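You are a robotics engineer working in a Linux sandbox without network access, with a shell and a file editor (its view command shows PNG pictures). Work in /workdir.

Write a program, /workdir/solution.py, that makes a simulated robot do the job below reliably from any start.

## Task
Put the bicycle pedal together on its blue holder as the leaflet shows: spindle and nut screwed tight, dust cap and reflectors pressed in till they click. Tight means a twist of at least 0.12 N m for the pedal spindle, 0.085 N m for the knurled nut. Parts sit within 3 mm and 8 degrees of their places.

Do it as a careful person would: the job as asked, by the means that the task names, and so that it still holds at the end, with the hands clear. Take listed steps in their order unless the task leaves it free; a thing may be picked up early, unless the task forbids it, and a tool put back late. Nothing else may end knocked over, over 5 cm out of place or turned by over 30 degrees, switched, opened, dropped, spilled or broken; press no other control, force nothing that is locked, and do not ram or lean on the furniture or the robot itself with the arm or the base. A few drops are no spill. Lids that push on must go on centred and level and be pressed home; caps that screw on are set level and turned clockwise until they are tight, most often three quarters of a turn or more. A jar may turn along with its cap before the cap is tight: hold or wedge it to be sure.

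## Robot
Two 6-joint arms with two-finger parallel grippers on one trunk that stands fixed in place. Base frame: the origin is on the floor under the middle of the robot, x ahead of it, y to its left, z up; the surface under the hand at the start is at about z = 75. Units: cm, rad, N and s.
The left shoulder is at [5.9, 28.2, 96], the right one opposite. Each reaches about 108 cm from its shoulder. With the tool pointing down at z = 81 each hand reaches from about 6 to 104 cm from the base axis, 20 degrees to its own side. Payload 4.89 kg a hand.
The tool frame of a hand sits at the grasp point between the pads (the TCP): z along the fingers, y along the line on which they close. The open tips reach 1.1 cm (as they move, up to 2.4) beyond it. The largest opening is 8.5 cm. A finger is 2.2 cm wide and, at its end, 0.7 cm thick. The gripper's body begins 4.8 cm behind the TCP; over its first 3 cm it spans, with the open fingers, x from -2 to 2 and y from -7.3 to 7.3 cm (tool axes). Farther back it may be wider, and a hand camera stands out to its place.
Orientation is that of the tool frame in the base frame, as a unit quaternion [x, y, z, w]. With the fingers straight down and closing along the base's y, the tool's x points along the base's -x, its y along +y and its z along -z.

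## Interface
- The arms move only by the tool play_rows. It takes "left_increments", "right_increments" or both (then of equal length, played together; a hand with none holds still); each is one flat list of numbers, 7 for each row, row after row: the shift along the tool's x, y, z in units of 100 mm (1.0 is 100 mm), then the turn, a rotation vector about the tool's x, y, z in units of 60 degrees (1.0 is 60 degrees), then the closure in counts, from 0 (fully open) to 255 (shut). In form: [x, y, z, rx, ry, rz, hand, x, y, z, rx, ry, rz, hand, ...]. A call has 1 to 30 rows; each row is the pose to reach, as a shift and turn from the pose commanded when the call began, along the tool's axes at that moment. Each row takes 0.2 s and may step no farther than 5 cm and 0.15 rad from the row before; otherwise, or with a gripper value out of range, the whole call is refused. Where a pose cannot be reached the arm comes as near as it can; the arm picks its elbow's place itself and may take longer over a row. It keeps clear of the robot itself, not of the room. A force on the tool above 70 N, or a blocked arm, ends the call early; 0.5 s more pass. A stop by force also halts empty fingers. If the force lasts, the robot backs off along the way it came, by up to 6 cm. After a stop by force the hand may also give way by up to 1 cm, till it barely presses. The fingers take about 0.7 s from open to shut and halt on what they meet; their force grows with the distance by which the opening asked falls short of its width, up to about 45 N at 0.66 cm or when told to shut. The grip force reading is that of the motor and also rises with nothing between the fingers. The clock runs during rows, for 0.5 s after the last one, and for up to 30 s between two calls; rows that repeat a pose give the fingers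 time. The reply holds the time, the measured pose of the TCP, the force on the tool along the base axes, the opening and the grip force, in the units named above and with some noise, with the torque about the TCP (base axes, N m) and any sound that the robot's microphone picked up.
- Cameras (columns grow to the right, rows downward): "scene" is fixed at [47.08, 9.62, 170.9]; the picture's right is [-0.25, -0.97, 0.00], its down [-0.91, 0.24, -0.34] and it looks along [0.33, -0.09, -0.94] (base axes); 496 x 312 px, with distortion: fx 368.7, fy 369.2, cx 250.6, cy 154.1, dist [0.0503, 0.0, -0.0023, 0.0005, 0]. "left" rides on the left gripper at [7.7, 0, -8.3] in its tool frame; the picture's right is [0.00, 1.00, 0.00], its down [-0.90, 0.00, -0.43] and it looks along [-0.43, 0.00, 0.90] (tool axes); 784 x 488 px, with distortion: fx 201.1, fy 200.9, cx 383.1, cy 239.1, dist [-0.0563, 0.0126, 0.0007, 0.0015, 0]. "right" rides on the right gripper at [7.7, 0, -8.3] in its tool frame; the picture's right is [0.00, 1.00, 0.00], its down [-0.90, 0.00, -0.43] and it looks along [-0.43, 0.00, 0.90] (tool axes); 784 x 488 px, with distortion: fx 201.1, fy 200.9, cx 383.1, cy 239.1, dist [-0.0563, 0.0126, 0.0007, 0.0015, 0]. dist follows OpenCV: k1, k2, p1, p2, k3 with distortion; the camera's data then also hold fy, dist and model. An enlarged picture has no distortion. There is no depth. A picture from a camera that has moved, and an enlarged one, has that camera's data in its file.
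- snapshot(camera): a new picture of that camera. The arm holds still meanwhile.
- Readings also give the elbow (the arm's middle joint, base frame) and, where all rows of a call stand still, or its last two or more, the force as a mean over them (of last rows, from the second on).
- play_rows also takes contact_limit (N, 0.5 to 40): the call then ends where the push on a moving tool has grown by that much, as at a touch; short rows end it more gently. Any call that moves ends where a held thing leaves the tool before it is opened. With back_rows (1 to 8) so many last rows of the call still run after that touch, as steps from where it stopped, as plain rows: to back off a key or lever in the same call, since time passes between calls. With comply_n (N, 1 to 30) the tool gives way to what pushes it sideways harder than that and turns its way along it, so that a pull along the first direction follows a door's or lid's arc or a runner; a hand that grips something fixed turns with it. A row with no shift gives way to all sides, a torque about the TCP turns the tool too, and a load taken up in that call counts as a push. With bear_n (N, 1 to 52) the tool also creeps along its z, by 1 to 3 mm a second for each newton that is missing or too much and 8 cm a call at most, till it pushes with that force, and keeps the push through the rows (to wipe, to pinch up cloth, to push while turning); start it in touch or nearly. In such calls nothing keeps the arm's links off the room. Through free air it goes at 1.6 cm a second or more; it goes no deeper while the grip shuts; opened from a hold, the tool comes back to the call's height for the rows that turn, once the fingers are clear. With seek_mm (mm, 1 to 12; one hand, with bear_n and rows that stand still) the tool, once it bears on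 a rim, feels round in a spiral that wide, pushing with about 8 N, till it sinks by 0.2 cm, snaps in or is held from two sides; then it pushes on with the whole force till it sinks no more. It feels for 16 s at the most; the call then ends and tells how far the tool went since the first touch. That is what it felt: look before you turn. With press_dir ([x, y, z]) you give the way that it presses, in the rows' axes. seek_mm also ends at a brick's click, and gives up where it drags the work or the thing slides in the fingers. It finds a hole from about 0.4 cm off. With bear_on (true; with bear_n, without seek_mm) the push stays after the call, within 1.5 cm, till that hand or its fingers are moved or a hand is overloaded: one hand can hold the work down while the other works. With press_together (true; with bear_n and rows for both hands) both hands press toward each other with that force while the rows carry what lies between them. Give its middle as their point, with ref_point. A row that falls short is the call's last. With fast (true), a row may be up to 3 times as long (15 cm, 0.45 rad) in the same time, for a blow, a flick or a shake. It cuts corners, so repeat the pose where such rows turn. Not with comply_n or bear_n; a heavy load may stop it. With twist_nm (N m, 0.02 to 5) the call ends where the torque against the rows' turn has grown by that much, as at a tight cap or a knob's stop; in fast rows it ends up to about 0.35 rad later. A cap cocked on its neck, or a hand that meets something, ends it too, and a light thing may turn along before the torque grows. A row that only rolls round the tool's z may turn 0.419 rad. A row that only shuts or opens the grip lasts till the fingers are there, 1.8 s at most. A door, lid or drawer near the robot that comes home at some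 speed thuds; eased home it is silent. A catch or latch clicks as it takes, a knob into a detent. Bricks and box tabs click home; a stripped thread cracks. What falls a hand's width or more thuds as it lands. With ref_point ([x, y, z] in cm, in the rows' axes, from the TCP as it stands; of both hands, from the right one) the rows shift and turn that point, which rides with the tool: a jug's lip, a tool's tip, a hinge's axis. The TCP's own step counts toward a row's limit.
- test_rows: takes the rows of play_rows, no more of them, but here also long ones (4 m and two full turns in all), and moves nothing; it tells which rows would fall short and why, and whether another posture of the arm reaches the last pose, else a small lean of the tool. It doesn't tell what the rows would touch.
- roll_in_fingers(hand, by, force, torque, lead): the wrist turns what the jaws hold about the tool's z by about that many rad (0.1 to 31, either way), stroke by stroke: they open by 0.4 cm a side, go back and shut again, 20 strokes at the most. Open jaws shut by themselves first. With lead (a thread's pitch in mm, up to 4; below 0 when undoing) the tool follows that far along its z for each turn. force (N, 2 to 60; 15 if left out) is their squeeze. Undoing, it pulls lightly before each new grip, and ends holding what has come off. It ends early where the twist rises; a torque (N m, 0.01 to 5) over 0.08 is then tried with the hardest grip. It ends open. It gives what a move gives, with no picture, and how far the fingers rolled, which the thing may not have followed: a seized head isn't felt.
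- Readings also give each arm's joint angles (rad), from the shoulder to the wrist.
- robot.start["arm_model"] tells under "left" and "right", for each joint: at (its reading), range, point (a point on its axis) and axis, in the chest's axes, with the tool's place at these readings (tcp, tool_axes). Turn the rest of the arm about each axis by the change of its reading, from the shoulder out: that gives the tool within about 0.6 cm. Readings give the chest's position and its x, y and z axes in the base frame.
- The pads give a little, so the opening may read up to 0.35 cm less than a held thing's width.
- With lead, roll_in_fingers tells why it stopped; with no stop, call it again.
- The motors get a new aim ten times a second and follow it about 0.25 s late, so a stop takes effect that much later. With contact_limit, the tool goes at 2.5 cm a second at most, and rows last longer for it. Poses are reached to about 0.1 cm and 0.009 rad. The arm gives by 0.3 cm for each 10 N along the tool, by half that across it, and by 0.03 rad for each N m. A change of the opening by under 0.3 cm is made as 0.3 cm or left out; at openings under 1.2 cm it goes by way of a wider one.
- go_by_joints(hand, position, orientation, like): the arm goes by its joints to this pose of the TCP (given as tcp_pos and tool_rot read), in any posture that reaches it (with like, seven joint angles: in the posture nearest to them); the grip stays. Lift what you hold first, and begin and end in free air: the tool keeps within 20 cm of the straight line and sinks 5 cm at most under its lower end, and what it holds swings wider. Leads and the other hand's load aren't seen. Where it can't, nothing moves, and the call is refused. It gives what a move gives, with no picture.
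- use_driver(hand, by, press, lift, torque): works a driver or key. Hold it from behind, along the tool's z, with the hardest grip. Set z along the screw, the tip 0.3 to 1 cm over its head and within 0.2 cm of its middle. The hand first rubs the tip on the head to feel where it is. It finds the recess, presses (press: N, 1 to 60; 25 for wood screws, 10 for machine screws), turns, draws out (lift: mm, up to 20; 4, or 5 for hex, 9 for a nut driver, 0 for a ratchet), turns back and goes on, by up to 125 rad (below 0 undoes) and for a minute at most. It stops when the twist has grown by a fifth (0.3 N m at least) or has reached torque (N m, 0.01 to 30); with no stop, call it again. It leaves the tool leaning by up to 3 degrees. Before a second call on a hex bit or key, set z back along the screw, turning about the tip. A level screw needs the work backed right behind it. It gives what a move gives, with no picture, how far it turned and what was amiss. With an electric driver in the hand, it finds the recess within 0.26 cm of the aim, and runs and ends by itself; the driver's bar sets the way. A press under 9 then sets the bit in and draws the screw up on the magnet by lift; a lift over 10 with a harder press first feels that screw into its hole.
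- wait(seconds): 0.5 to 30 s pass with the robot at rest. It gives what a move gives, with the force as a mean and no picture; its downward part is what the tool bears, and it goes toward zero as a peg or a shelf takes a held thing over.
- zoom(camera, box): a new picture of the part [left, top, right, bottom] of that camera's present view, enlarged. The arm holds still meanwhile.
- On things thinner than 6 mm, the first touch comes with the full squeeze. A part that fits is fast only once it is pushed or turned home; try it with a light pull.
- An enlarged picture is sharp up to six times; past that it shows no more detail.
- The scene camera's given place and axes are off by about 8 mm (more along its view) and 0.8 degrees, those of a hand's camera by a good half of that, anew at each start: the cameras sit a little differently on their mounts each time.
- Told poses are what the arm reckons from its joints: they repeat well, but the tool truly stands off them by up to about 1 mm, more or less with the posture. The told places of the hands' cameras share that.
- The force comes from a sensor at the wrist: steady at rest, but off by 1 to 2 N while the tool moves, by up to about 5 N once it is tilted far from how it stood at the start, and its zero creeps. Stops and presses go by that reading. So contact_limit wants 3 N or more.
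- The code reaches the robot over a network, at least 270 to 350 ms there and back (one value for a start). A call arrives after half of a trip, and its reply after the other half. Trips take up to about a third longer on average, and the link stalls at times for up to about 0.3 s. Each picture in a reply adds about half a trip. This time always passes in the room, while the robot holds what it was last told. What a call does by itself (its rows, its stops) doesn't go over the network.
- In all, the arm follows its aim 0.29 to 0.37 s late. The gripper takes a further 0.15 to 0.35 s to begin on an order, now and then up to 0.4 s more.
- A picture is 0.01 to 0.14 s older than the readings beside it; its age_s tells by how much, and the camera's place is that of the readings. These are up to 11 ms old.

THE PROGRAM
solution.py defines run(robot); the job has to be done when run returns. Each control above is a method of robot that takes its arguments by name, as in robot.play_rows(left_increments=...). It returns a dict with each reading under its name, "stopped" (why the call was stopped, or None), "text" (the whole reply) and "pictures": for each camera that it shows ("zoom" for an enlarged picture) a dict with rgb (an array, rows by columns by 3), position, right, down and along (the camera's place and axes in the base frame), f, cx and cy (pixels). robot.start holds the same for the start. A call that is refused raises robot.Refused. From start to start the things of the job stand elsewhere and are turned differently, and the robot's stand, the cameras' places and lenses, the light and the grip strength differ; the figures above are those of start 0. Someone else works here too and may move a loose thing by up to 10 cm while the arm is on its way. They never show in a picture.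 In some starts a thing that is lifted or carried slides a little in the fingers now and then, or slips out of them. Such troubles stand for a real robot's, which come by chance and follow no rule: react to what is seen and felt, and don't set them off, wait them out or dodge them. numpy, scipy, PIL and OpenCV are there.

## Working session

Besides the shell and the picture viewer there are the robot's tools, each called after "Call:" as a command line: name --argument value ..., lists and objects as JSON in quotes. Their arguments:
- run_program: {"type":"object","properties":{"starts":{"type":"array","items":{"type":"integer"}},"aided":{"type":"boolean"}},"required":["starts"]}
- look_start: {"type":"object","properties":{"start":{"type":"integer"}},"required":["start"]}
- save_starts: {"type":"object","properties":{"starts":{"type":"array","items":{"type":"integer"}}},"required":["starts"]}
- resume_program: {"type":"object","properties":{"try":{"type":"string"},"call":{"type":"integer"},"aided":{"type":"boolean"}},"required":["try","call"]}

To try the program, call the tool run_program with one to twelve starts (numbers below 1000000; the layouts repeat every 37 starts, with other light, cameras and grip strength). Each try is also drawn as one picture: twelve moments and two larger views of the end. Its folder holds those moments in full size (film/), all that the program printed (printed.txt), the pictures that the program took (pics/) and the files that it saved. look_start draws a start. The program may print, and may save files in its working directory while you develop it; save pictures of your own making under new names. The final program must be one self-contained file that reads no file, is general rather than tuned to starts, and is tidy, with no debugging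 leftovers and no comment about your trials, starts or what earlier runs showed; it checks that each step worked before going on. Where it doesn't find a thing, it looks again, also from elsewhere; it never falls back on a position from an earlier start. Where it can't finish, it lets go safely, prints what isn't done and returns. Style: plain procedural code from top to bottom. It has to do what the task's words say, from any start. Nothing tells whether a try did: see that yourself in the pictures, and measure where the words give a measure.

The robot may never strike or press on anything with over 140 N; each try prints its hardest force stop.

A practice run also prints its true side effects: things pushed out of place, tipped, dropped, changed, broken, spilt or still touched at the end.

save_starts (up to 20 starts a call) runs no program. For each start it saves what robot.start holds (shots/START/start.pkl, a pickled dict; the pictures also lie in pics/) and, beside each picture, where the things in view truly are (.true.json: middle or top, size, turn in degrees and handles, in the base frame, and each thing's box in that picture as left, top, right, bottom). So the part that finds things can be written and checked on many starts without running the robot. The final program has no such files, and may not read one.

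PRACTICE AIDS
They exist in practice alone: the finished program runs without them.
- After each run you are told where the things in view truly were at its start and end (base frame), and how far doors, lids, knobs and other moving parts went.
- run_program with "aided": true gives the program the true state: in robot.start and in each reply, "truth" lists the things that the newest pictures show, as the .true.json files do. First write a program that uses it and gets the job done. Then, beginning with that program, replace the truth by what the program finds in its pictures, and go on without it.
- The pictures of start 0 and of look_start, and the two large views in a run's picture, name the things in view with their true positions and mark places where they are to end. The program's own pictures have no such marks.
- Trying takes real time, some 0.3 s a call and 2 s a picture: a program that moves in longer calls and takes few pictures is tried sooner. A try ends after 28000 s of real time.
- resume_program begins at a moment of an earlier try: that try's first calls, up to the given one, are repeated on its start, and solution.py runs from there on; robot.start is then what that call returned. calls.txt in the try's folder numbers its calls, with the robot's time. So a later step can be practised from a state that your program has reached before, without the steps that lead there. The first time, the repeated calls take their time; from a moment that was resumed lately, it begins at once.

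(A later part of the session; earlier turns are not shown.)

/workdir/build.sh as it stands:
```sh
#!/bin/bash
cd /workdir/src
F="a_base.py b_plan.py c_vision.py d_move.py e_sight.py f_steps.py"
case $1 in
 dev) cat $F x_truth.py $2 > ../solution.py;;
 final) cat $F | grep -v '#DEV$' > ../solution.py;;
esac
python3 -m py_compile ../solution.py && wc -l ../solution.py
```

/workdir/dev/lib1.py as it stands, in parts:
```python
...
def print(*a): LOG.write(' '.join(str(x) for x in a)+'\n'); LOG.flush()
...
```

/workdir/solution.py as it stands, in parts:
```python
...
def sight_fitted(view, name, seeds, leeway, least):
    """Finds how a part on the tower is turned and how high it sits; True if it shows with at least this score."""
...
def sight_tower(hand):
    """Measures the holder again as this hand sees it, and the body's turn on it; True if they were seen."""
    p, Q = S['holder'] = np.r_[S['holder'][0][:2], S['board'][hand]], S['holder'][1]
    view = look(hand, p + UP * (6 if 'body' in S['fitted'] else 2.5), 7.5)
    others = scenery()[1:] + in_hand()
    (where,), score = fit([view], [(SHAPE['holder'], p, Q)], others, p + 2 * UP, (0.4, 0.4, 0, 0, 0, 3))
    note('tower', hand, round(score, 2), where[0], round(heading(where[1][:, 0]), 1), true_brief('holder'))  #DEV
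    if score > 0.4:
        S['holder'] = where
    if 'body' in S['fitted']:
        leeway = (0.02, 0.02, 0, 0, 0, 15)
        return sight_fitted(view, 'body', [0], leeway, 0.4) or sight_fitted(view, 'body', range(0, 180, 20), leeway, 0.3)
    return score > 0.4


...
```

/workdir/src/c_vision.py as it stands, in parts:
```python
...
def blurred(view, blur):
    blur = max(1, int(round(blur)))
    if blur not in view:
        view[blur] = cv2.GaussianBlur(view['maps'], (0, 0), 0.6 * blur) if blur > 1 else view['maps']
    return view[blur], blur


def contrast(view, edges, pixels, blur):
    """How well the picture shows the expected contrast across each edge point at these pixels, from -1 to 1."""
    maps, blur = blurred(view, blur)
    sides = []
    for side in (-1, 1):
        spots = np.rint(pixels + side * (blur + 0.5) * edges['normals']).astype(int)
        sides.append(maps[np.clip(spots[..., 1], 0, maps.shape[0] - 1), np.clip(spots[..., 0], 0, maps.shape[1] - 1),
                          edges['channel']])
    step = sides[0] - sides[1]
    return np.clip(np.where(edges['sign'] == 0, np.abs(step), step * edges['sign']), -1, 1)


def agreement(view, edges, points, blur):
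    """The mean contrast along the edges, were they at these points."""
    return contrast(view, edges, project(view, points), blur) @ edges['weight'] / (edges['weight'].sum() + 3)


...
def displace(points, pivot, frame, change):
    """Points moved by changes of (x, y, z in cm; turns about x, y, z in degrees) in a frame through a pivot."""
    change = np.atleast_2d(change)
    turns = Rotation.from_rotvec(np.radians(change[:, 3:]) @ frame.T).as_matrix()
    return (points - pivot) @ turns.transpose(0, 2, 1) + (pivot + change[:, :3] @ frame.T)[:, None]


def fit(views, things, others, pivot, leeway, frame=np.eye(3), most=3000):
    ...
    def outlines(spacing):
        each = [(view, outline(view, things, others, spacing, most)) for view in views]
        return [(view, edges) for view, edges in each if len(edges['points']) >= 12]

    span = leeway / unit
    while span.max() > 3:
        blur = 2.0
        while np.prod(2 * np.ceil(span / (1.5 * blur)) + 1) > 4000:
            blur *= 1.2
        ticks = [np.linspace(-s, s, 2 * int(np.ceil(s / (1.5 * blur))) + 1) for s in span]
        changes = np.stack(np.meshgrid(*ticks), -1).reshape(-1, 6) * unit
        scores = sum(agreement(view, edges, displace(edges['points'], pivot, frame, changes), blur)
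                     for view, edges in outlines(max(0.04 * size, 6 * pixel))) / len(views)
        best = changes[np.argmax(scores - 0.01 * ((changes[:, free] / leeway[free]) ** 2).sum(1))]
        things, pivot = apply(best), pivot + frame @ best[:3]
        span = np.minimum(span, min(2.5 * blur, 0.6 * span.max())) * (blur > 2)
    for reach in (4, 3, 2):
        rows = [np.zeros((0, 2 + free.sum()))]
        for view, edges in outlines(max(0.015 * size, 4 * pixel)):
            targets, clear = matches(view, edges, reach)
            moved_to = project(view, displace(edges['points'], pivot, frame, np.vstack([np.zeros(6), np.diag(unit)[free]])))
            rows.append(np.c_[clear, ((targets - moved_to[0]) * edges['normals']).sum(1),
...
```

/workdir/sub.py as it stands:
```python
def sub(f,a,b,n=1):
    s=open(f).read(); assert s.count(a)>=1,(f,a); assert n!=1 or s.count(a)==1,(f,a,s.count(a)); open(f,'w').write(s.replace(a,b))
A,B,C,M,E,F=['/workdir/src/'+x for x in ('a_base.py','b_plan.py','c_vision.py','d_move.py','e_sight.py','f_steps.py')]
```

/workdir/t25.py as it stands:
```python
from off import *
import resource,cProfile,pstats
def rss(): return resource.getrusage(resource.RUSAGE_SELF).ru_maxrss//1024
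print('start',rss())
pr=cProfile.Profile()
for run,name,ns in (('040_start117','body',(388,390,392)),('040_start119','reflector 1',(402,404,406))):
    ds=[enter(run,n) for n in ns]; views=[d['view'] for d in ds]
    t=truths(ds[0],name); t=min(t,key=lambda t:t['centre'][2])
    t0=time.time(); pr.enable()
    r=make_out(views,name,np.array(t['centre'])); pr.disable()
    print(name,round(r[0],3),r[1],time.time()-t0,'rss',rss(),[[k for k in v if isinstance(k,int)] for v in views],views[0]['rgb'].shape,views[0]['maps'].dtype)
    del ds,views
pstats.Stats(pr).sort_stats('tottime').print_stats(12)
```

```bash
cd /workdir; python3 - <<'E'
import glob,os,time
G=[]
for d in sorted(glob.glob('runs/0[34]*')):
    fs=sorted(glob.glob(d+'/v*.pkl')+glob.glob(d+'/s*.pkl')+glob.glob(d+'/pics/*.json'),key=os.path.getmtime)
    ts=[os.path.getmtime(f) for f in fs]
    for a,b,f in zip(ts,ts[1:],fs):
        if b-a>60 and 'overlook' in f: G.append((round(b-a),f,time.strftime('%T',time.gmtime(a))))
for g in sorted(G)[::-1][:25]: print(g)
E
cat runs/040_start117/calls.txt | tail -3; ls -la runs/040_start117 | grep -v pkl
```

```text
(711, 'runs/040_start113/v0327_overlook.pkl', '04:18:00')
(636, 'runs/040_start114/v0457_overlook.pkl', '04:20:47')
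(591, 'runs/040_start122/v0432_overlook.pkl', '04:20:52')
(568, 'runs/040_start118/v0415_overlook.pkl', '04:20:11')
(562, 'runs/040_start112/v0466_overlook.pkl', '04:19:58')
(183, 'runs/040_start113/v0337_overlook.pkl', '04:30:14')
(153, 'runs/040_start120/v0387_overlook.pkl', '04:15:48')
(148, 'runs/036_start82/v0454_overlook.pkl', '00:46:36')
(147, 'runs/040_start113/v0318_overlook.pkl', '04:15:21')
(133, 'runs/040_start113/v0284_overlook.pkl', '04:08:36')
(124, 'runs/040_start113/v0405_overlook.pkl', '04:46:00')
(115, 'runs/040_start113/v0295_overlook.pkl', '04:11:10')
(114, 'runs/040_start113/v0394_overlook.pkl', '04:43:44')
(112, 'runs/036_start83/v0481_overlook.pkl', '00:47:22')
(109, 'runs/040_start113/v0417_overlook.pkl', '04:50:14')
(109, 'runs/040_start113/v0411_overlook.pkl', '04:48:14')
(109, 'runs/040_start113/v0361_overlook.pkl', '04:35:53')
(107, 'runs/040_start113/v0367_overlook.pkl', '04:37:52')
(106, 'runs/040_start113/v0350_overlook.pkl', '04:33:43')
(105, 'runs/040_start113/v0443_overlook.pkl', '04:56:43')
(101, 'runs/036_start84/v0416_overlook.pkl', '00:41:15')
(101, 'runs/036_start80/v0423_overlook.pkl', '00:41:17')
(100, 'runs/040_start113/v0388_overlook.pkl', '04:41:55')
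(97, 'runs/040_start122/v0278_overlook.pkl', '04:08:40')
(97, 'runs/040_start114/v0470_overlook.pkl', '04:31:35')
total 1212
drwxr-xr-x   4 agent agent  4096 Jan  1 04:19 .
drwxr-xr-x 117 agent agent  4096 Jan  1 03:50 ..
drwxr-xr-x   2 agent agent 20480 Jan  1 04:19 .link
-rw-r--r--   1 agent agent 11415 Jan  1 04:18 log.txt
-rw-r--r--   1 agent agent 45988 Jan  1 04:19 moves.txt
drwxr-xr-x   2 agent agent 12288 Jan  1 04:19 pics
-rw-r--r--   1 agent agent     0 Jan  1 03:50 printed.txt
-rw-r--r--   1 agent agent 94638 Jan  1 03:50 solution.pycat: runs/040_start117/calls.txt: No such file or directory
```

```bash
cd /workdir; python3 - <<'E'
from sub import *
sub(C,"""        view[blur] = cv2.GaussianBlur(view['maps'], (0, 0), 0.6 * blur) if blur > 1 else view['maps']
""","""        view[blur] = cv2.GaussianBlur(view['maps'], (0, 0), 0.6 * blur).astype(np.float16) if blur > 1 else view['maps']
""")
sub(C,"""    step = sides[0] - sides[1]
""","""    step = np.subtract(*sides, dtype=np.float32)
""")
sub(C,"""        scores = sum(agreement(view, edges, displace(edges['points'], pivot, frame, changes), blur)
                     for view, edges in outlines(max(0.04 * size, 6 * pixel))) / len(views)
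""","""        batches = np.array_split(changes, len(changes) // 150 + 1)
        scores = sum(np.hstack([agreement(view, edges, displace(edges['points'], pivot, frame, batch), blur) for batch in batches])
                     for view, edges in outlines(max(0.04 * size, 6 * pixel))) / len(views)
""")
E
python3 t25.py 2>&1 | grep -v '  hunt' | cut -c1-130
```

```text
start 97
body 0.419 [72.84  8.75 77.69] 45.87775015830994 rss 276 [[18, 9, 5, 3, 2, 1, 10, 6, 21, 12, 7, 4], [18, 9, 5, 3, 2, 1, 10, 6, 21,
reflector 1 0.641 [84.46 -0.73 79.12] 74.12510061264038 rss 276 [[12, 7, 4, 2, 1, 15, 9, 5, 3, 10, 6], [12, 7, 4, 2, 1, 15, 9, 5, 
         32276303 function calls (32241191 primitive calls) in 120.002 seconds

   Ordered by: internal time
   List reduced from 203 to 12 due to restriction <12>

   ncalls  tottime  percall  cumtime  percall filename:lineno(function)
    50682   23.649    0.000   32.157    0.001 <string>:764(contrast)
    66366   21.516    0.000   22.468    0.000 <string>:659(project)
   772659   14.569    0.000   14.569    0.000 {method 'reduce' of 'numpy.ufunc' objects}
    53612   11.352    0.000   11.493    0.000 <string>:800(displace)
   259656    8.985    0.000   30.789    0.000 <string>:683(hit_distance)
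   184560    4.965    0.000    7.466    0.000 <string>:676(circle_span)
    31704    4.584    0.000   16.174    0.001 <string>:702(edge_points)
     5640    3.056    0.001   51.432    0.009 <string>:726(outline)
   110817    2.027    0.000    2.027    0.000 {method 'astype' of 'numpy.ndarray' objects}
```

```bash
cd /workdir; ./build.sh dev
```

```text
1937 ../solution.py
```

Call:
run_program --starts '[150,151,162,164,156,167,158,160]' --aided true

```text
start 150: the program ran to its end; ended at 847 s after 454 calls; force stops 0; side effects: none; picture: runs/041_start150/film.png
truly, at the start (base frame, cm): seal ring middle [78.0, 26.0, 77.4], turned -90.0 degrees; large bearing middle [87.0, 33.0, 77.4], turned -90.0 degrees; spacer sleeve middle [96.1, 0.6, 78.7], turned 126.0 degrees; pedal body middle [99.9, -12.2, 79.2], turned 108.0 degrees; small bearing middle [78.0, -9.0, 77.4], turned -90.0 degrees; pedal spindle middle [87.0, 19.0, 82.0], turned -90.0 degrees; knurled nut middle [78.0, -17.0, 77.2], turned -90.0 degrees; dust cap middle [72.1, 4.4, 77.2], turned -85.0 degrees; pedal reflector middle [87.5, -26.0, 79.1], turned -90.0 degrees; pedal reflector middle [92.5, -26.0, 79.1], turned -90.0 degrees
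truly, at the end (base frame, cm): pedal body middle [84.1, 4.0, 84.5], turned 88.0 degrees; pedal spindle middle [84.1, 4.0, 83.9], turned -61.0 degrees; dust cap middle [84.1, 4.0, 88.6], turned -112.0 degrees; pedal reflector middle [84.2, 8.4, 84.8], turned -91.0 degrees; pedal reflector middle [84.0, -0.4, 84.8], turned -92.0 degrees
The pedal is assembled.

start 151: the program ran to its end; ended at 1078 s after 512 calls; force stops 0; side effects: none; picture: runs/041_start151/film.png
truly, at the start (base frame, cm): seal ring middle [78.0, 26.0, 77.4], turned -90.0 degrees; large bearing middle [87.0, 33.0, 77.4], turned -90.0 degrees; spacer sleeve middle [94.1, 1.2, 78.7], turned 174.0 degrees; pedal body middle [99.2, 8.5, 79.2], turned 67.0 degrees; small bearing middle [78.0, -9.0, 77.4], turned -90.0 degrees; pedal spindle middle [87.0, 19.0, 82.0], turned -90.0 degrees; knurled nut middle [78.0, -17.0, 77.2], turned -90.0 degrees; dust cap middle [73.5, -29.4, 77.2], turned -33.0 degrees; pedal reflector middle [87.5, -26.0, 79.1], turned -90.0 degrees; pedal reflector middle [92.5, -26.0, 79.1], turned -90.0 degrees; pedal holder middle [84.0, 4.0, 78.0], turned -90.0 degrees; pedal project board middle [84.0, 4.0, 76.7], turned -90.0 degrees
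truly, at the end (base frame, cm): pedal body middle [84.2, 3.9, 84.5], turned 90.0 degrees; pedal spindle middle [84.1, 3.9, 83.9], turned -61.0 degrees; dust cap middle [84.2, 3.9, 88.6], turned -11.0 degrees; pedal reflector middle [84.1, -0.5, 84.8], turned 89.0 degrees; pedal reflector middle [84.2, 8.4, 84.8], turned -90.0 degrees
The pedal is assembled.

start 162: the program ran to its end; ended at 846 s after 440 calls; force stops 0; side effects: none; picture: runs/041_start162/film.png
truly, at the start (base frame, cm): seal ring middle [78.0, 26.0, 77.4], turned -90.0 degrees; large bearing middle [87.0, 33.0, 77.4], turned -90.0 degrees; spacer sleeve middle [99.2, 21.0, 78.7], turned 102.0 degrees; pedal body middle [98.6, -3.8, 79.2], turned -56.0 degrees; small bearing middle [78.0, -9.0, 77.4], turned -90.0 degrees; pedal spindle middle [87.0, 19.0, 82.0], turned -90.0 degrees; knurled nut middle [78.0, -17.0, 77.2], turned -90.0 degrees; dust cap middle [73.1, -5.3, 77.2], turned -168.0 degrees; pedal reflector middle [87.5, -26.0, 79.1], turned -90.0 degrees; pedal reflector middle [92.5, -26.0, 79.1], turned -90.0 degrees; pedal holder middle [84.0, 4.0, 78.0], turned -90.0 degrees; pedal project board middle [84.0, 4.0, 76.7], turned -90.0 degrees
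truly, at the end (base frame, cm): pedal body middle [84.0, 4.1, 84.5], turned -90.0 degrees; pedal spindle middle [83.9, 4.1, 83.9], turned -62.0 degrees; dust cap middle [84.0, 4.1, 88.6], turned -166.0 degrees; pedal reflector middle [83.9, 8.6, 84.8], turned -90.0 degrees; pedal reflector middle [84.0, -0.3, 84.8], turned -91.0 degrees
truly, parts that move: garage door second panel turns from -150 (shut) to 150 (open) degrees: -0 at the start, -0 to -0 on the way, -0 at the end
The pedal is assembled.

start 164: the program ran to its end; ended at 1026 s after 492 calls; force stops 0; side effects: none; picture: runs/041_start164/film.png
truly, at the start (base frame, cm): seal ring middle [83.0, 31.0, 77.4], turned -90.0 degrees; large bearing middle [92.0, 38.0, 77.4], turned -90.0 degrees; spacer sleeve middle [96.1, 24.7, 78.7], turned 93.0 degrees; pedal body middle [98.5, -10.9, 79.2], turned 178.0 degrees; small bearing middle [83.0, -4.0, 77.4], turned -90.0 degrees; pedal spindle middle [92.0, 24.0, 82.0], turned -90.0 degrees; knurled nut middle [83.0, -12.0, 77.2], turned -90.0 degrees; dust cap middle [76.9, -7.4, 77.2], turned -123.0 degrees; pedal reflector middle [92.5, -21.0, 79.1], turned -90.0 degrees; pedal reflector middle [97.5, -21.0, 79.1], turned -90.0 degrees; pedal holder middle [89.0, 9.0, 78.0], turned -90.0 degrees; pedal project board middle [89.0, 9.0, 76.7], turned -90.0 degrees
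truly, at the end (base frame, cm): pedal body middle [89.2, 9.0, 84.6], turned -89.0 degrees; pedal spindle middle [89.1, 9.0, 83.9], turned -81.0 degrees; dust cap middle [89.2, 9.0, 88.6], turned -123.0 degrees; pedal reflector middle [89.1, 13.4, 84.8], turned -89.0 degrees; pedal reflector middle [89.3, 4.6, 84.8], turned -89.0 degrees
The pedal is assembled.

start 156: the program ran to its end; ended at 834 s after 438 calls; force stops 0; side effects: none; picture: runs/041_start156/film.png
truly, at the start (base frame, cm): seal ring middle [78.0, 26.0, 77.4], turned -90.0 degrees; large bearing middle [87.0, 33.0, 77.4], turned -90.0 degrees; spacer sleeve middle [89.1, 22.7, 78.7], turned 171.0 degrees; pedal body middle [92.0, -0.4, 79.2], turned -86.0 degrees; small bearing middle [78.0, -9.0, 77.4], turned -90.0 degrees; pedal spindle middle [87.0, 19.0, 82.0], turned -90.0 degrees; knurled nut middle [78.0, -17.0, 77.2], turned -90.0 degrees; dust cap middle [68.2, -24.8, 77.2], turned -41.0 degrees; pedal reflector middle [87.5, -26.0, 79.1], turned -90.0 degrees; pedal reflector middle [92.5, -26.0, 79.1], turned -90.0 degrees
truly, at the end (base frame, cm): pedal body middle [84.1, 3.9, 84.5], turned -89.0 degrees; pedal spindle middle [84.1, 3.9, 83.9], turned -59.0 degrees; dust cap middle [84.1, 3.9, 88.6], turned 0.0 degrees; pedal reflector middle [84.2, -0.6, 84.8], turned -89.0 degrees; pedal reflector middle [84.0, 8.3, 84.8], turned -88.0 degrees
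The pedal is assembled.

start 167: the program ran to its end; ended at 1766 s after 696 calls; force stops 0; side effects: none; picture: runs/041_start167/film.png
truly, at the start (base frame, cm): seal ring middle [83.0, 26.0, 77.4], turned -90.0 degrees; large bearing middle [92.0, 33.0, 77.4], turned -90.0 degrees; spacer sleeve middle [88.8, 23.5, 78.7], turned -33.0 degrees; pedal body middle [96.1, -8.9, 79.2], turned -5.0 degrees; small bearing middle [83.0, -9.0, 77.4], turned -90.0 degrees; pedal spindle middle [92.0, 19.0, 82.0], turned -90.0 degrees; knurled nut middle [83.0, -17.0, 77.2], turned -90.0 degrees; dust cap middle [75.6, -31.4, 77.2], turned 84.0 degrees; pedal reflector middle [92.5, -26.0, 79.1], turned -90.0 degrees; pedal reflector middle [97.5, -26.0, 79.1], turned -90.0 degrees; pedal holder middle [89.0, 4.0, 78.0], turned -90.0 degrees
truly, at the end (base frame, cm): seal ring middle [89.1, 4.2, 81.2], turned -97.0 degrees; pedal body middle [89.1, 4.2, 84.6], turned 119.0 degrees; pedal spindle middle [89.1, 4.2, 83.9], turned -85.0 degrees; dust cap middle [89.1, 4.1, 88.6], turned 121.0 degrees; pedal reflector middle [89.6, -4.4, 76.5], turned -3.0 degrees; pedal reflector middle [91.2, 0.3, 84.7], turned -61.0 degrees
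Stopped: a reflector does not click in. Not done: second reflector, last check of the body.

start 158: the program ran to its end; ended at 833 s after 437 calls; force stops 0; side effects: none; picture: runs/041_start158/film.png
truly, at the start (base frame, cm): seal ring middle [78.0, 26.0, 77.4], turned -90.0 degrees; large bearing middle [87.0, 33.0, 77.4], turned -90.0 degrees; spacer sleeve middle [99.3, 21.0, 78.7], turned -180.0 degrees; pedal body middle [95.1, 11.2, 79.2], turned -151.0 degrees; small bearing middle [78.0, -9.0, 77.4], turned -90.0 degrees; pedal spindle middle [87.0, 19.0, 82.0], turned -90.0 degrees; knurled nut middle [78.0, -17.0, 77.2], turned -90.0 degrees; dust cap middle [68.3, 3.8, 77.2], turned -88.0 degrees; pedal reflector middle [87.5, -26.0, 79.1], turned -90.0 degrees; pedal reflector middle [92.5, -26.0, 79.1], turned -90.0 degrees; pedal holder middle [84.0, 4.0, 78.0], turned -90.0 degrees; pedal project board middle [84.0, 4.0, 76.7], turned -90.0 degrees
truly, at the end (base frame, cm): pedal body middle [83.9, 3.9, 84.6], turned 90.0 degrees; pedal spindle middle [83.9, 3.9, 83.9], turned -63.0 degrees; dust cap middle [83.9, 3.9, 88.6], turned -87.0 degrees; pedal reflector middle [84.0, 8.4, 84.9], turned -90.0 degrees; pedal reflector middle [83.9, -0.5, 84.8], turned -90.0 degrees
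truly, parts that move: garage door second panel turns from -150 (shut) to 150 (open) degrees: -0 at the start, -0 to -0 on the way, -0 at the end
The pedal is assembled.

start 160: the program ran to its end; ended at 875 s after 448 calls; force stops 0; side effects: none; picture: runs/041_start160/film.png
truly, at the start (base frame, cm): seal ring middle [78.0, 26.0, 77.4], turned -90.0 degrees; large bearing middle [87.0, 33.0, 77.4], turned -90.0 degrees; spacer sleeve middle [99.1, 5.2, 78.7], turned -53.0 degrees; pedal body middle [84.8, -4.8, 79.2], turned 180.0 degrees; small bearing middle [78.0, -9.0, 77.4], turned -90.0 degrees; pedal spindle middle [87.0, 19.0, 82.0], turned -90.0 degrees; knurled nut middle [78.0, -17.0, 77.2], turned -90.0 degrees; dust cap middle [76.5, -30.2, 77.2], turned 175.0 degrees; pedal reflector middle [87.5, -26.0, 79.1], turned -90.0 degrees; pedal reflector middle [92.5, -26.0, 79.1], turned -90.0 degrees
truly, at the end (base frame, cm): pedal body middle [84.2, 3.9, 84.5], turned 90.0 degrees; pedal spindle middle [84.1, 3.9, 83.9], turned -60.0 degrees; dust cap middle [84.2, 3.9, 88.6], turned 180.0 degrees; pedal reflector middle [84.2, 8.3, 84.8], turned -89.0 degrees; pedal reflector middle [84.1, -0.6, 84.8], turned -91.0 degrees
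The pedal is assembled.
```

```bash
cd /workdir; sed -n '/===== first reflector/,$p' runs/041_start167/log.txt | cut -c1-230
```

```text
#469 t=1031 ===== first reflector
#469 t=1031 plan reflector 1 ('right', np.True_, 4.3, (-2.874), 15, ([0. , 0. , 1.8]), (1.2000074825433695)) [ 97.18 -25.78  76.62]
#473 t=1043 sight reflector 1 r 0.58 err (([ 0.15, -0.02,  0.01]), 0, (-0.6)) 
#476 t=1047 sight reflector 1 r 0.59 err (([ 0.17, -0.02,  0.01]), 0, (0.2)) 
#480 t=1055 held reflector 1 0.61 [-0.3   0.02  0.08] true slide (([-0.03,  0.06,  0.03]), 0, (0.4)) 
#480 t=1055    down 0.57 0.25
#481 t=1055 tower right 0.83 [89.03  4.01 76.22] -0.7 holder:[89.1, 4.0, 78.0] z76.2 y-90 t0
#481 t=1055 fitted body 0.45 [-0.02  0.01  5.3 ] 90.9 body:[89.0, 4.0, 84.5] z81.5 y91 t0
#483 t=1062 set reflector 1 False foot 10.05 enough 9.0 [1.2, 1.1, 1.0]
#484 t=1071    text ['the right tool went since the first touch: [-0.34, 0.0, -2.44]', 'stopped in row 2 (right hand): it sank and bears again, or is held from two sides; the commanded pose is now the measured one']
#484 t=1071 set reflector 1 True foot 7.58 enough 9.0 [0.4, 0.6, 1.3]
#487 t=1074 fitted reflector 1 0.42 [ 0.03 -4.45  6.11] 91.1 reflector:[89.0, -0.4, 84.9] z82.4 y-90 t0
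#492 t=1084    text ['heard: snap']
#492 t=1084 press reflector 1 15 -0.09
#492 t=1084 pressed reflector 1 ('right', (1.1396988432275634), 10) -0.09 True
#495 t=1087    truth cap:[89.0, 4.1, 88.6] z87.6 y92 t0 | reflector:[92.5, -26.0, 79.1] z76.6 y-90 t0 | reflector:[89.0, -0.4, 84.8] z82.3 y-90 t0 | holder:[89.1, 4.0, 78.0] z76.2 y-90 t0
#495 t=1087 ===== second reflector
#495 t=1087 plan reflector 2 ('right', np.True_, 4.3, (-0.489), 25, ([0. , 0. , 1.8]), (1.2000145655214598)) [ 92.22 -25.73  76.62]
#499 t=1093 sight reflector 2 r 0.62 err (([ 0.18, -0.02,  0.01]), 0, (-0.5)) 
#502 t=1097 sight reflector 2 r 0.57 err (([ 0.21, -0.01,  0.01]), 0, (0.2)) 
#506 t=1105 held reflector 2 0.73 [-0.28  0.03  0.13] true slide (([ 0.01,  0.06, -0.  ]), 1, (-0.7)) 
#506 t=1105    down 0.7 -0.06
#507 t=1105 tower right 0.75 [88.99  4.03 76.22] -0.2 holder:[89.1, 4.0, 78.0] z76.2 y-90 t0
#507 t=1105 fitted body 0.38 [0.03 0.   5.3 ] 89.6 body:[89.0, 4.1, 84.5] z81.5 y90 t0
#507 t=1105 fitted body 0.39 [ 0.04 -0.    5.3 ] -90.6 body:[89.0, 4.1, 84.5] z81.5 y90 t0
#509 t=1113 set reflector 2 False foot 11.04 enough 9.0 [1.7, 0.8, 1.9]
#510 t=1131    text ['the right tool went since the first touch: [0.16, 0.14, -0.03]']
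#510 t=1131 set reflector 2 True foot 10.99 enough 9.0 [0.0, 1.3, 8.3]
#511 t=1148    text ['the right tool went since the first touch: [0.09, -0.29, -0.06]']
#511 t=1148 set reflector 2 True foot 10.93 enough 9.0 [2.4, 3.3, 8.4]
#512 t=1165    text ['the right tool went since the first touch: [0.22, 0.14, -0.02]']
#512 t=1165 set reflector 2 True foot 10.91 enough 9.0 [-0.5, 1.5, 7.2]
#516 t=1169 held reflector 2 0.68 [-0.35  0.    0.16] true slide (([-0.02,  0.05, -0.12]), 0, (0.3)) 
#516 t=1169    down 0.65 0.03
#517 t=1169 tower right 0.69 [89.01  3.98 76.22] -0.1 holder:[89.1, 4.1, 78.0] z76.2 y-90 t0
#517 t=1169 fitted body 0.44 [0.04 0.03 5.3 ] -78.3 body:[89.1, 4.1, 84.5] z81.5 y102 t0
#519 t=1174 set reflector 2 False foot 10.94 enough 9.0 [1.5, 1.0, 0.6]
#520 t=1192    text ['the right tool went since the first touch: [0.21, 0.19, -0.04]']
#520 t=1192 set reflector 2 True foot 10.88 enough 9.0 [-0.5, 1.0, 7.4]
#521 t=1209    text ['the right tool went since the first touch: [0.22, 0.17, -0.03]']
#521 t=1209 set reflector 2 True foot 10.84 enough 9.0 [-1.0, 1.4, 8.8]
#522 t=1226    text ['the right tool went since the first touch: [0.24, 0.06, -0.04]']
#522 t=1226 set reflector 2 True foot 10.8 enough 9.0 [-0.6, 2.5, 8.1]
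#522 t=1226 PUT DOWN reflector 2 (([78.04, 14.84, 82.63]), (90.0), (25.069422925629397))
#538 t=1262 examine reflector 2 0.44 [-11.03  11.8    4.82] tilt 179  err (([ 0.01, -0.  , -0.15]), 0)
#538 t=1262 plan reflector 2 ('right', np.True_, 4.3, (89.061), 15, ([0. , 0. , 1.8]), (1.2000156033193763)) [78.01 15.8  76.11]
#542 t=1297 sight reflector 2 r 0.71 err (([ 0.06, -0.03,  0.01]), 0, (0.5)) 
#545 t=1301 sight reflector 2 r 0.70 err (([-0.08, -0.02,  0.01]), 0, (-0.1)) 
#549 t=1309 held reflector 2 0.55 [ 0.02  0.01 -0.01] true slide (([ 0.08,  0.08, -0.07]), 0, (-0.2)) 
#549 t=1309    down 0.55 -0.18
#550 t=1309 tower right 0.65 [89.05  4.02 76.22] -0.5 holder:[89.1, 4.1, 78.0] z76.2 y-90 t0
#550 t=1309 fitted body 0.39 [ 0.01 -0.01  5.3 ] -63.0 body:[89.1, 4.1, 84.6] z81.4 y117 t1
#550 t=1309 fitted body 0.42 [ 0.   -0.01  5.3 ] -62.8 body:[89.1, 4.1, 84.6] z81.4 y117 t1
#552 t=1316 set reflector 2 False foot 11.0 enough 9.0 [1.3, 0.4, 0.0]
#553 t=1333    text ['the right tool went since the first touch: [0.1, -0.23, -0.05]']
#553 t=1333 set reflector 2 True foot 10.93 enough 9.0 [0.7, 3.4, 8.1]
#554 t=1350    text ['the right tool went since the first touch: [0.19, 0.2, -0.02]']
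#554 t=1350 set reflector 2 True foot 10.91 enough 9.0 [0.0, 0.4, 6.7]
#555 t=1368    text ['the right tool went since the first touch: [0.03, -0.21, -0.04]']
#555 t=1368 set reflector 2 True foot 10.88 enough 9.0 [1.8, 3.7, 6.4]
#559 t=1372 held reflector 2 0.70 [ 0.06  0.06 -0.02] true slide (([2.12, 0.07, 8.21]), 1, (0.5)) SLID
#559 t=1372    down 0.7 -0.09
#560 t=1372 tower right 0.85 [89.02  4.02 76.22] -0.5 holder:[89.1, 4.1, 78.0] z76.2 y-90 t0
#560 t=1372 fitted body 0.44 [0.01 0.03 5.3 ] -63.8 body:[89.1, 4.1, 84.6] z81.4 y117 t1
#562 t=1377 set reflector 2 False foot 10.91 enough 9.0 [0.7, 1.0, 0.3]
#563 t=1395    text ['the right tool went since the first touch: [0.2, 0.12, -0.04]']
#563 t=1395 set reflector 2 True foot 10.84 enough 9.0 [-0.8, 2.5, 6.8]
#564 t=1412    text ['the right tool went since the first touch: [0.21, 0.12, -0.03]']
#564 t=1412 set reflector 2 True foot 10.81 enough 9.0 [-0.4, 2.2, 6.6]
#565 t=1430    text ['the right tool went since the first touch: [0.18, 0.2, -0.02]']
#565 t=1430 set reflector 2 True foot 10.8 enough 9.0 [-1.9, 0.9, 7.2]
#565 t=1430 PUT DOWN reflector 2 (([ 77.69, -25.4 ,  82.77]), (-90.0), (14.702112768644923))
#580 t=1460 examine reflector 2 0.51 [-11.38 -29.65   0.05] tilt 0  err (([-0.07, -0.04,  0.06]), 0)
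#580 t=1460 plan reflector 2 ('right', np.True_, 4.3, (89.898), 15, ([0. , 0. , 1.8]), (1.8000013743908236)) [ 77.63 -25.64  76.22]
#583 t=1493 sight reflector 2 r 0.69 err (([0.07, 0.06, 0.01]), 0, (0.3)) 
#586 t=1497 sight reflector 2 r 0.70 err (([0.1 , 0.02, 0.01]), 0, (-0.2)) 
#590 t=1505 held reflector 2 0.70 [-0.16  0.04  0.04] true slide (([ 0.05,  0.07, -0.11]), 0, (-0.0)) 
#590 t=1505    down 0.72 0.18
#591 t=1505 tower right 0.84 [89.03  4.03 76.22] -0.5 holder:[89.1, 4.1, 78.0] z76.2 y-90 t0
#591 t=1505 fitted body 0.43 [0.   0.03 5.3 ] -61.2 body:[89.0, 4.1, 84.6] z81.4 y119 t1
#593 t=1510 set reflector 2 False foot 11.01 enough 9.0 [0.5, 0.4, 0.1]
#594 t=1528    text ['the right tool went since the first touch: [0.21, 0.17, -0.03]']
#594 t=1528 set reflector 2 True foot 10.98 enough 9.0 [-0.6, 1.3, 6.5]
#595 t=1545    text ['the right tool went since the first touch: [0.21, 0.17, -0.03]']
#595 t=1545 set reflector 2 True foot 10.92 enough 9.0 [-3.5, 1.8, 8.1]
#596 t=1562    text ['the right tool went since the first touch: [0.15, -0.03, -0.05]']
#596 t=1562 set reflector 2 True foot 10.89 enough 9.0 [-1.3, 3.9, 6.9]
#602 t=1569 held reflector 2 0.72 [-0.13  0.02  0.03] true slide (([ 0.07,  0.07, -0.16]), 1, (-0.3)) 
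#602 t=1569    down 0.64 -0.15
#603 t=1569 tower right 0.85 [89.09  3.99 76.22] -0.4 holder:[89.1, 4.0, 78.0] z76.2 y-90 t0
#603 t=1569 fitted body 0.44 [0.01 0.03 5.3 ] -60.8 body:[89.1, 4.1, 84.6] z81.4 y120 t1
#605 t=1574 set reflector 2 False foot 10.91 enough 9.0 [0.5, -0.1, 0.1]
#606 t=1592    text ['the right tool went since the first touch: [0.05, -0.3, -0.05]']
#606 t=1592 set reflector 2 True foot 10.87 enough 9.0 [0.7, 1.9, 5.8]
#607 t=1600    text ['the right tool went since the first touch: [0.23, -0.36, -3.31]', 'stopped in row 2 (right hand): it sank and bears again, or is held from two sides; the commanded pose is now the measured one']
#607 t=1600 set reflector 2 True foot 7.51 enough 9.0 [1.6, -0.7, 1.2]
#610 t=1604 fitted reflector 2 0.55 [ 2.04 -3.88  6.08] -63.8 reflector:[91.2, 0.2, 84.8] z82.3 y-61 t1
#615 t=1614 press reflector 2 15 -0.13
#616 t=1617 press reflector 2 25 -0.17
#617 t=1619 press reflector 2 35 -0.21
#618 t=1622 press reflector 2 50 -0.24
#618 t=1622 pressed reflector 2 ('right', (26.185034101474827), 15) -0.24 False
#621 t=1626 TURN OVER reflector 2 None
#627 t=1636 press reflector 2 15 -0.13
#628 t=1639 press reflector 2 25 -0.18
#629 t=1642 press reflector 2 35 -0.24
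#630 t=1644 press reflector 2 50 -0.29
#630 t=1644 pressed reflector 2 ('right', (26.185034101474827), 15) -0.29 False
#633 t=1648 TURN OVER reflector 2 None
#639 t=1658 press reflector 2 15 -0.14
#640 t=1661 press reflector 2 25 -0.19
#641 t=1664 press reflector 2 35 -0.26
#642 t=1666 press reflector 2 50 -0.34
#642 t=1666 pressed reflector 2 ('right', (26.185034101474827), 15) -0.34 False
#645 t=1670 TURN OVER reflector 2 None
#651 t=1681 press reflector 2 15 -0.13
#652 t=1684 press reflector 2 25 -0.18
#653 t=1686 press reflector 2 35 -0.24
#654 t=1689 press reflector 2 50 -0.29
#654 t=1689 pressed reflector 2 ('right', (26.185034101474827), 15) -0.29 False
#657 t=1692 TURN OVER reflector 2 None
#663 t=1703 press reflector 2 15 -0.17
#664 t=1706 press reflector 2 25 -0.22
#665 t=1708 press reflector 2 35 -0.25
#666 t=1711 press reflector 2 50 -0.34
#666 t=1711 pressed reflector 2 ('right', (26.185034101474827), 15) -0.34 False
#669 t=1715 TURN OVER reflector 2 None
#675 t=1726 press reflector 2 15 -0.16
#676 t=1728 press reflector 2 25 -0.23
#677 t=1731 press reflector 2 35 -0.27
#678 t=1734 press reflector 2 50 -0.32
#678 t=1734 pressed reflector 2 ('right', (26.185034101474827), 15) -0.32 False
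#681 t=1737 TURN OVER reflector 2 None
#687 t=1748 press reflector 2 15 -0.16
#688 t=1751 press reflector 2 25 -0.22
#689 t=1753 press reflector 2 35 -0.26
#690 t=1756 press reflector 2 50 -0.34
#690 t=1756 pressed reflector 2 ('right', (26.185034101474827), 15) -0.34 False
#693 t=1760 TURN OVER reflector 2 None
#693 t=1760 STOPPED a reflector does not click in
#694 t=1760    truth reflector:[89.6, -4.4, 76.5] z76.2 y-3 t90 | reflector:[91.2, 0.3, 84.7] z82.2 y-61 t1 | holder:[89.1, 4.2, 78.0] z76.2 y-90 t0
```

```bash
cd /workdir; for s in 150 151 162 164 156 158 160; do echo == $s; grep -E "LOST|examine|DRAG|PUT DOWN|TURN OVER|SLID|OFF|WRONG|plan body|text" runs/041_start$s/log.txt | cut -c1-210; done
```

```text
== 150
#210 t=398 plan body ('right', np.True_, 5.1, (-30.0), 40, ([0. , 0. , 1.4]), (7.090549100333825)) [ 99.82 -12.14  76.21]
#260 t=493    text ['stopped in row 1 (left hand): the held thing left the tool; the commanded pose is now the measured one']
#381 t=721    text ['heard: snap']
#422 t=796    text ['heard: snap']
#446 t=836    text ['heard: snap']
== 151
#142 t=299    text ['the left tool went since the first touch: [-0.01, 0.0, -0.01]', 'stopped in row 2 (left hand): it sank and bears again, or is held from two sides; the commanded pose is now the measured one
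#196 t=396 plan body ('right', np.True_, 5.1, (40.0), 45, ([0. , 0. , 1.4]), (6.028044473380622)) [99.08  8.56 76.33]
#366 t=725    text ['heard: snap']
#393 t=771    text ['heard: thud', 'stopped in row 7 (right hand): the held thing left the tool; the commanded pose is now the measured one']
#394 t=773 LOST reflector 1
#407 t=791 examine reflector 1 0.61 [-1.38 -8.73  0.34] tilt 90  err (([-0.02, -0.03,  0.09]), 90)
#419 t=842 examine reflector 1 0.62 [-1.36 -8.74  0.32] tilt 89  err (([ 0.  , -0.03,  0.11]), 90)
#427 t=886 PUT DOWN reflector 1 (([73.15, 13.82, 81.88]), (-90.0), (-45.18264217662312))
#443 t=924 examine reflector 1 0.50 [-10.96  12.1    5.04] tilt 178  err (([ 0.08, -0.01,  0.09]), 0)
#466 t=995    text ['heard: snap']
#493 t=1046    text ['heard: snap']
== 162
#191 t=391    text ['stopped in row 1 (left hand): the held thing left the tool; the commanded pose is now the measured one']
#210 t=419 plan body ('left', np.True_, 5.1, (-50.0), 40, ([0. , 0. , 1.4]), (4.517779233825185)) [98.47 -3.8  76.24]
#259 t=508    text ['stopped in row 1 (left hand): the held thing left the tool; the commanded pose is now the measured one']
#377 t=738    text ['heard: snap']
#406 t=787    text ['heard: snap']
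#432 t=834    text ['heard: snap']
== 164
#49 t=116    text ['stopped in row 3 (left hand): the held thing left the tool; the commanded pose is now the measured one']
#51 t=120 LOST spindle
#64 t=138 examine spindle 0.57 [ 2.94 15.01  0.66] tilt 0  err (([0.05, 0.05, 0.2 ]), 0)
#235 t=472 plan body ('right', np.True_, 5.1, (-10.0), 35, ([0. , 0. , 1.4]), (4.618672007263269)) [ 98.46 -10.96  76.28]
#424 t=896    text ['heard: snap']
#456 t=954    text ['heard: snap']
#475 t=995    text ['the right tool went since the first touch: [-0.06, -0.17, -2.22]', 'stopped in row 2 (right hand): it sank and bears again, or is held from two sides; the commanded pose is now the measured
#484 t=1015    text ['heard: snap']
== 156
#186 t=370    text ['stopped in row 1 (left hand): the held thing left the tool; the commanded pose is now the measured one']
#205 t=397 plan body ('right', np.True_, 5.1, (80.0), 30, ([0. , 0. , 1.4]), (5.016033912588566)) [91.84 -0.3  76.17]
#254 t=490    text ['stopped in row 1 (left hand): the held thing left the tool; the commanded pose is now the measured one']
#372 t=722    text ['heard: snap']
#402 t=771    text ['heard: snap']
#429 t=821    text ['heard: snap']
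== 158
#155 t=326    text ['the left tool went since the first touch: [0.01, 0.0, -0.95]', 'stopped in row 2 (left hand): it sank and bears again, or is held from two sides; the commanded pose is now the measured one'
#209 t=417 plan body ('left', np.True_, 5.1, (10.0), 15, ([0. , 0. , 1.4]), (5.328178386327005)) [94.88 11.19 76.18]
#256 t=501    text ['stopped in row 1 (left hand): the held thing left the tool; the commanded pose is now the measured one']
#373 t=725    text ['heard: snap']
#403 t=777    text ['heard: snap']
#428 t=818    text ['heard: snap']
== 160
#190 t=377 plan body ('left', np.True_, 5.1, (0.0), 10, ([0. , 0. , 1.4]), (3.637766125085176)) [84.84 -4.92 76.27]
#338 t=662 sight cap r 0.01 err (([7.8 , 3.  , 0.06]), 0, (-0.0)) OFF
#347 t=676 examine cap 0.77 [ -0.05 -36.42  -0.02] tilt 2  err (([-0.01, -0.08,  0.04]), 0)
#372 t=744    text ['heard: snap']
#413 t=818    text ['heard: snap']
#439 t=862    text ['heard: snap']
```

```bash
cd /workdir; python3 - <<'E'
from sub import *
sub(E,"sight_fitted(view, 'body', range(0, 180, 20), leeway, 0.3)","sight_fitted(view, 'body', range(-80, 81, 20), leeway, 0.3)")
E
./build.sh final; python3 -m pyflakes solution.py 2>&1 | head; awk 'length>130{print FILENAME":"FNR": "length}' solution.py; grep -n -E "note|D\[|D\.|open\(|pickle|truth|#DEV" solution.py; grep -n "^ *#" solution.py; python3 - <<'E'
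import ast,re
src=open('/workdir/solution.py').read(); t=ast.parse(src)
for n in t.body:
    names=[n.name] if isinstance(n,(ast.FunctionDef,ast.ClassDef)) else [x.id for tg in getattr(n,'targets',[]) for x in ast.walk(tg) if isinstance(x,ast.Name)]
    for k in names:
        if len(re.findall(r'\b'+k+r'\b',src))<2: print('unused',k)
    if isinstance(n,ast.FunctionDef):
        st={x.id for x in ast.walk(n) if isinstance(x,ast.Name) and isinstance(x.ctx,ast.Store)}|{a.arg for a in n.args.args}
        ld={x.id for x in ast.walk(n) if isinstance(x,ast.Name) and isinstance(x.ctx,ast.Load)}
        if st-ld-{'_'}: print(n.name,'never read:',st-ld-{'_'})
E
```

```text
1837 ../solution.py
python3.13: No module named pyflakes
solution.py:832: 131
solution.py:1272: 131
327:    return [blunt(piece) for piece in STAND.get(kind(name), []) if raised]
343:    heights = min(S['board'].values(), default=p[2]) - BOARD[2] * (np.abs(local) > BOARD[:2]).any(-1)
390:        tops.append(TABLE + BOARD[2] + 12)
590:            if min(above) > min(above[0], -0.3) - 0.1 and above[-1] > -0.3 and (np.abs(end[:2]) < BOARD[:2] - 3).all():
919:    return BOARD[0] - (points - S['holder'][0]) @ S['holder'][1][:, 0]
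950:    return S['board'][hand] - BOARD[2] * (out > BOARD[:2] + 0.3).any(-1) + PLATE['z'][1] * on_plate
977:    return [(0, 1.0)] + [(-piece['z'][0], 1.12) for piece in STAND.get(kind(name), [])[:1]]
1133:        middle = np.array([80, y, TABLE + BOARD[2]])
1243:    """Checks how the held part sits between the fingers, and takes note if it has slid down or across.
9:# ---------------------------------------------------------------- the kit
55:# Each shape stands on the origin of its own frame, with z up.
71:# The pegs and blocks that hold some parts clear of the board, in those parts' frames.
80:# The turn after which a shape that is not round looks the same, and the parts whose two ends differ.
86:# Height of each part's foot above the holder's foot once it is home.
90:# The board's half length, half width and thickness, and how far behind its middle the leaflet stands.
139:# ---------------------------------------------------------------- moving the arms
252:# ---------------------------------------------------------------- reach and room
417:# For each part: how far from its foot it is taken when it stands and when it has fallen, that point's place
418:# along the fingers, and the least lean with which the spindle's tip stays clear of the palm.
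423:# Height of the foot at which the hand lets a part go, where that is above its seat.
616:# ---------------------------------------------------------------- pictures
672:# ---------------------------------------------------------------- what a shape should look like
796:# ---------------------------------------------------------------- fitting shapes to pictures
882:# ---------------------------------------------------------------- picking parts out of pictures
884:# For each thing: the colour that gives it away, the height on its axis at which that shows,
885:# and the scores with which it is believed from afar, from close by and on its place.
1056:# ---------------------------------------------------------------- getting about
1107:# ---------------------------------------------------------------- looking about
1109:# Views of the holder that pin down a camera: (az, tilt, the holder's place along the tool's x and z).
1330:# ---------------------------------------------------------------- fetching
1332:# Without its peg inside, the rubber seal only stays round if the jaws stop at this gap.
1557:# ---------------------------------------------------------------- pressing and screwing
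1803:# ---------------------------------------------------------------- the job
stand_of never read: {'Q'}
sight_held never read: {'foot'}
```

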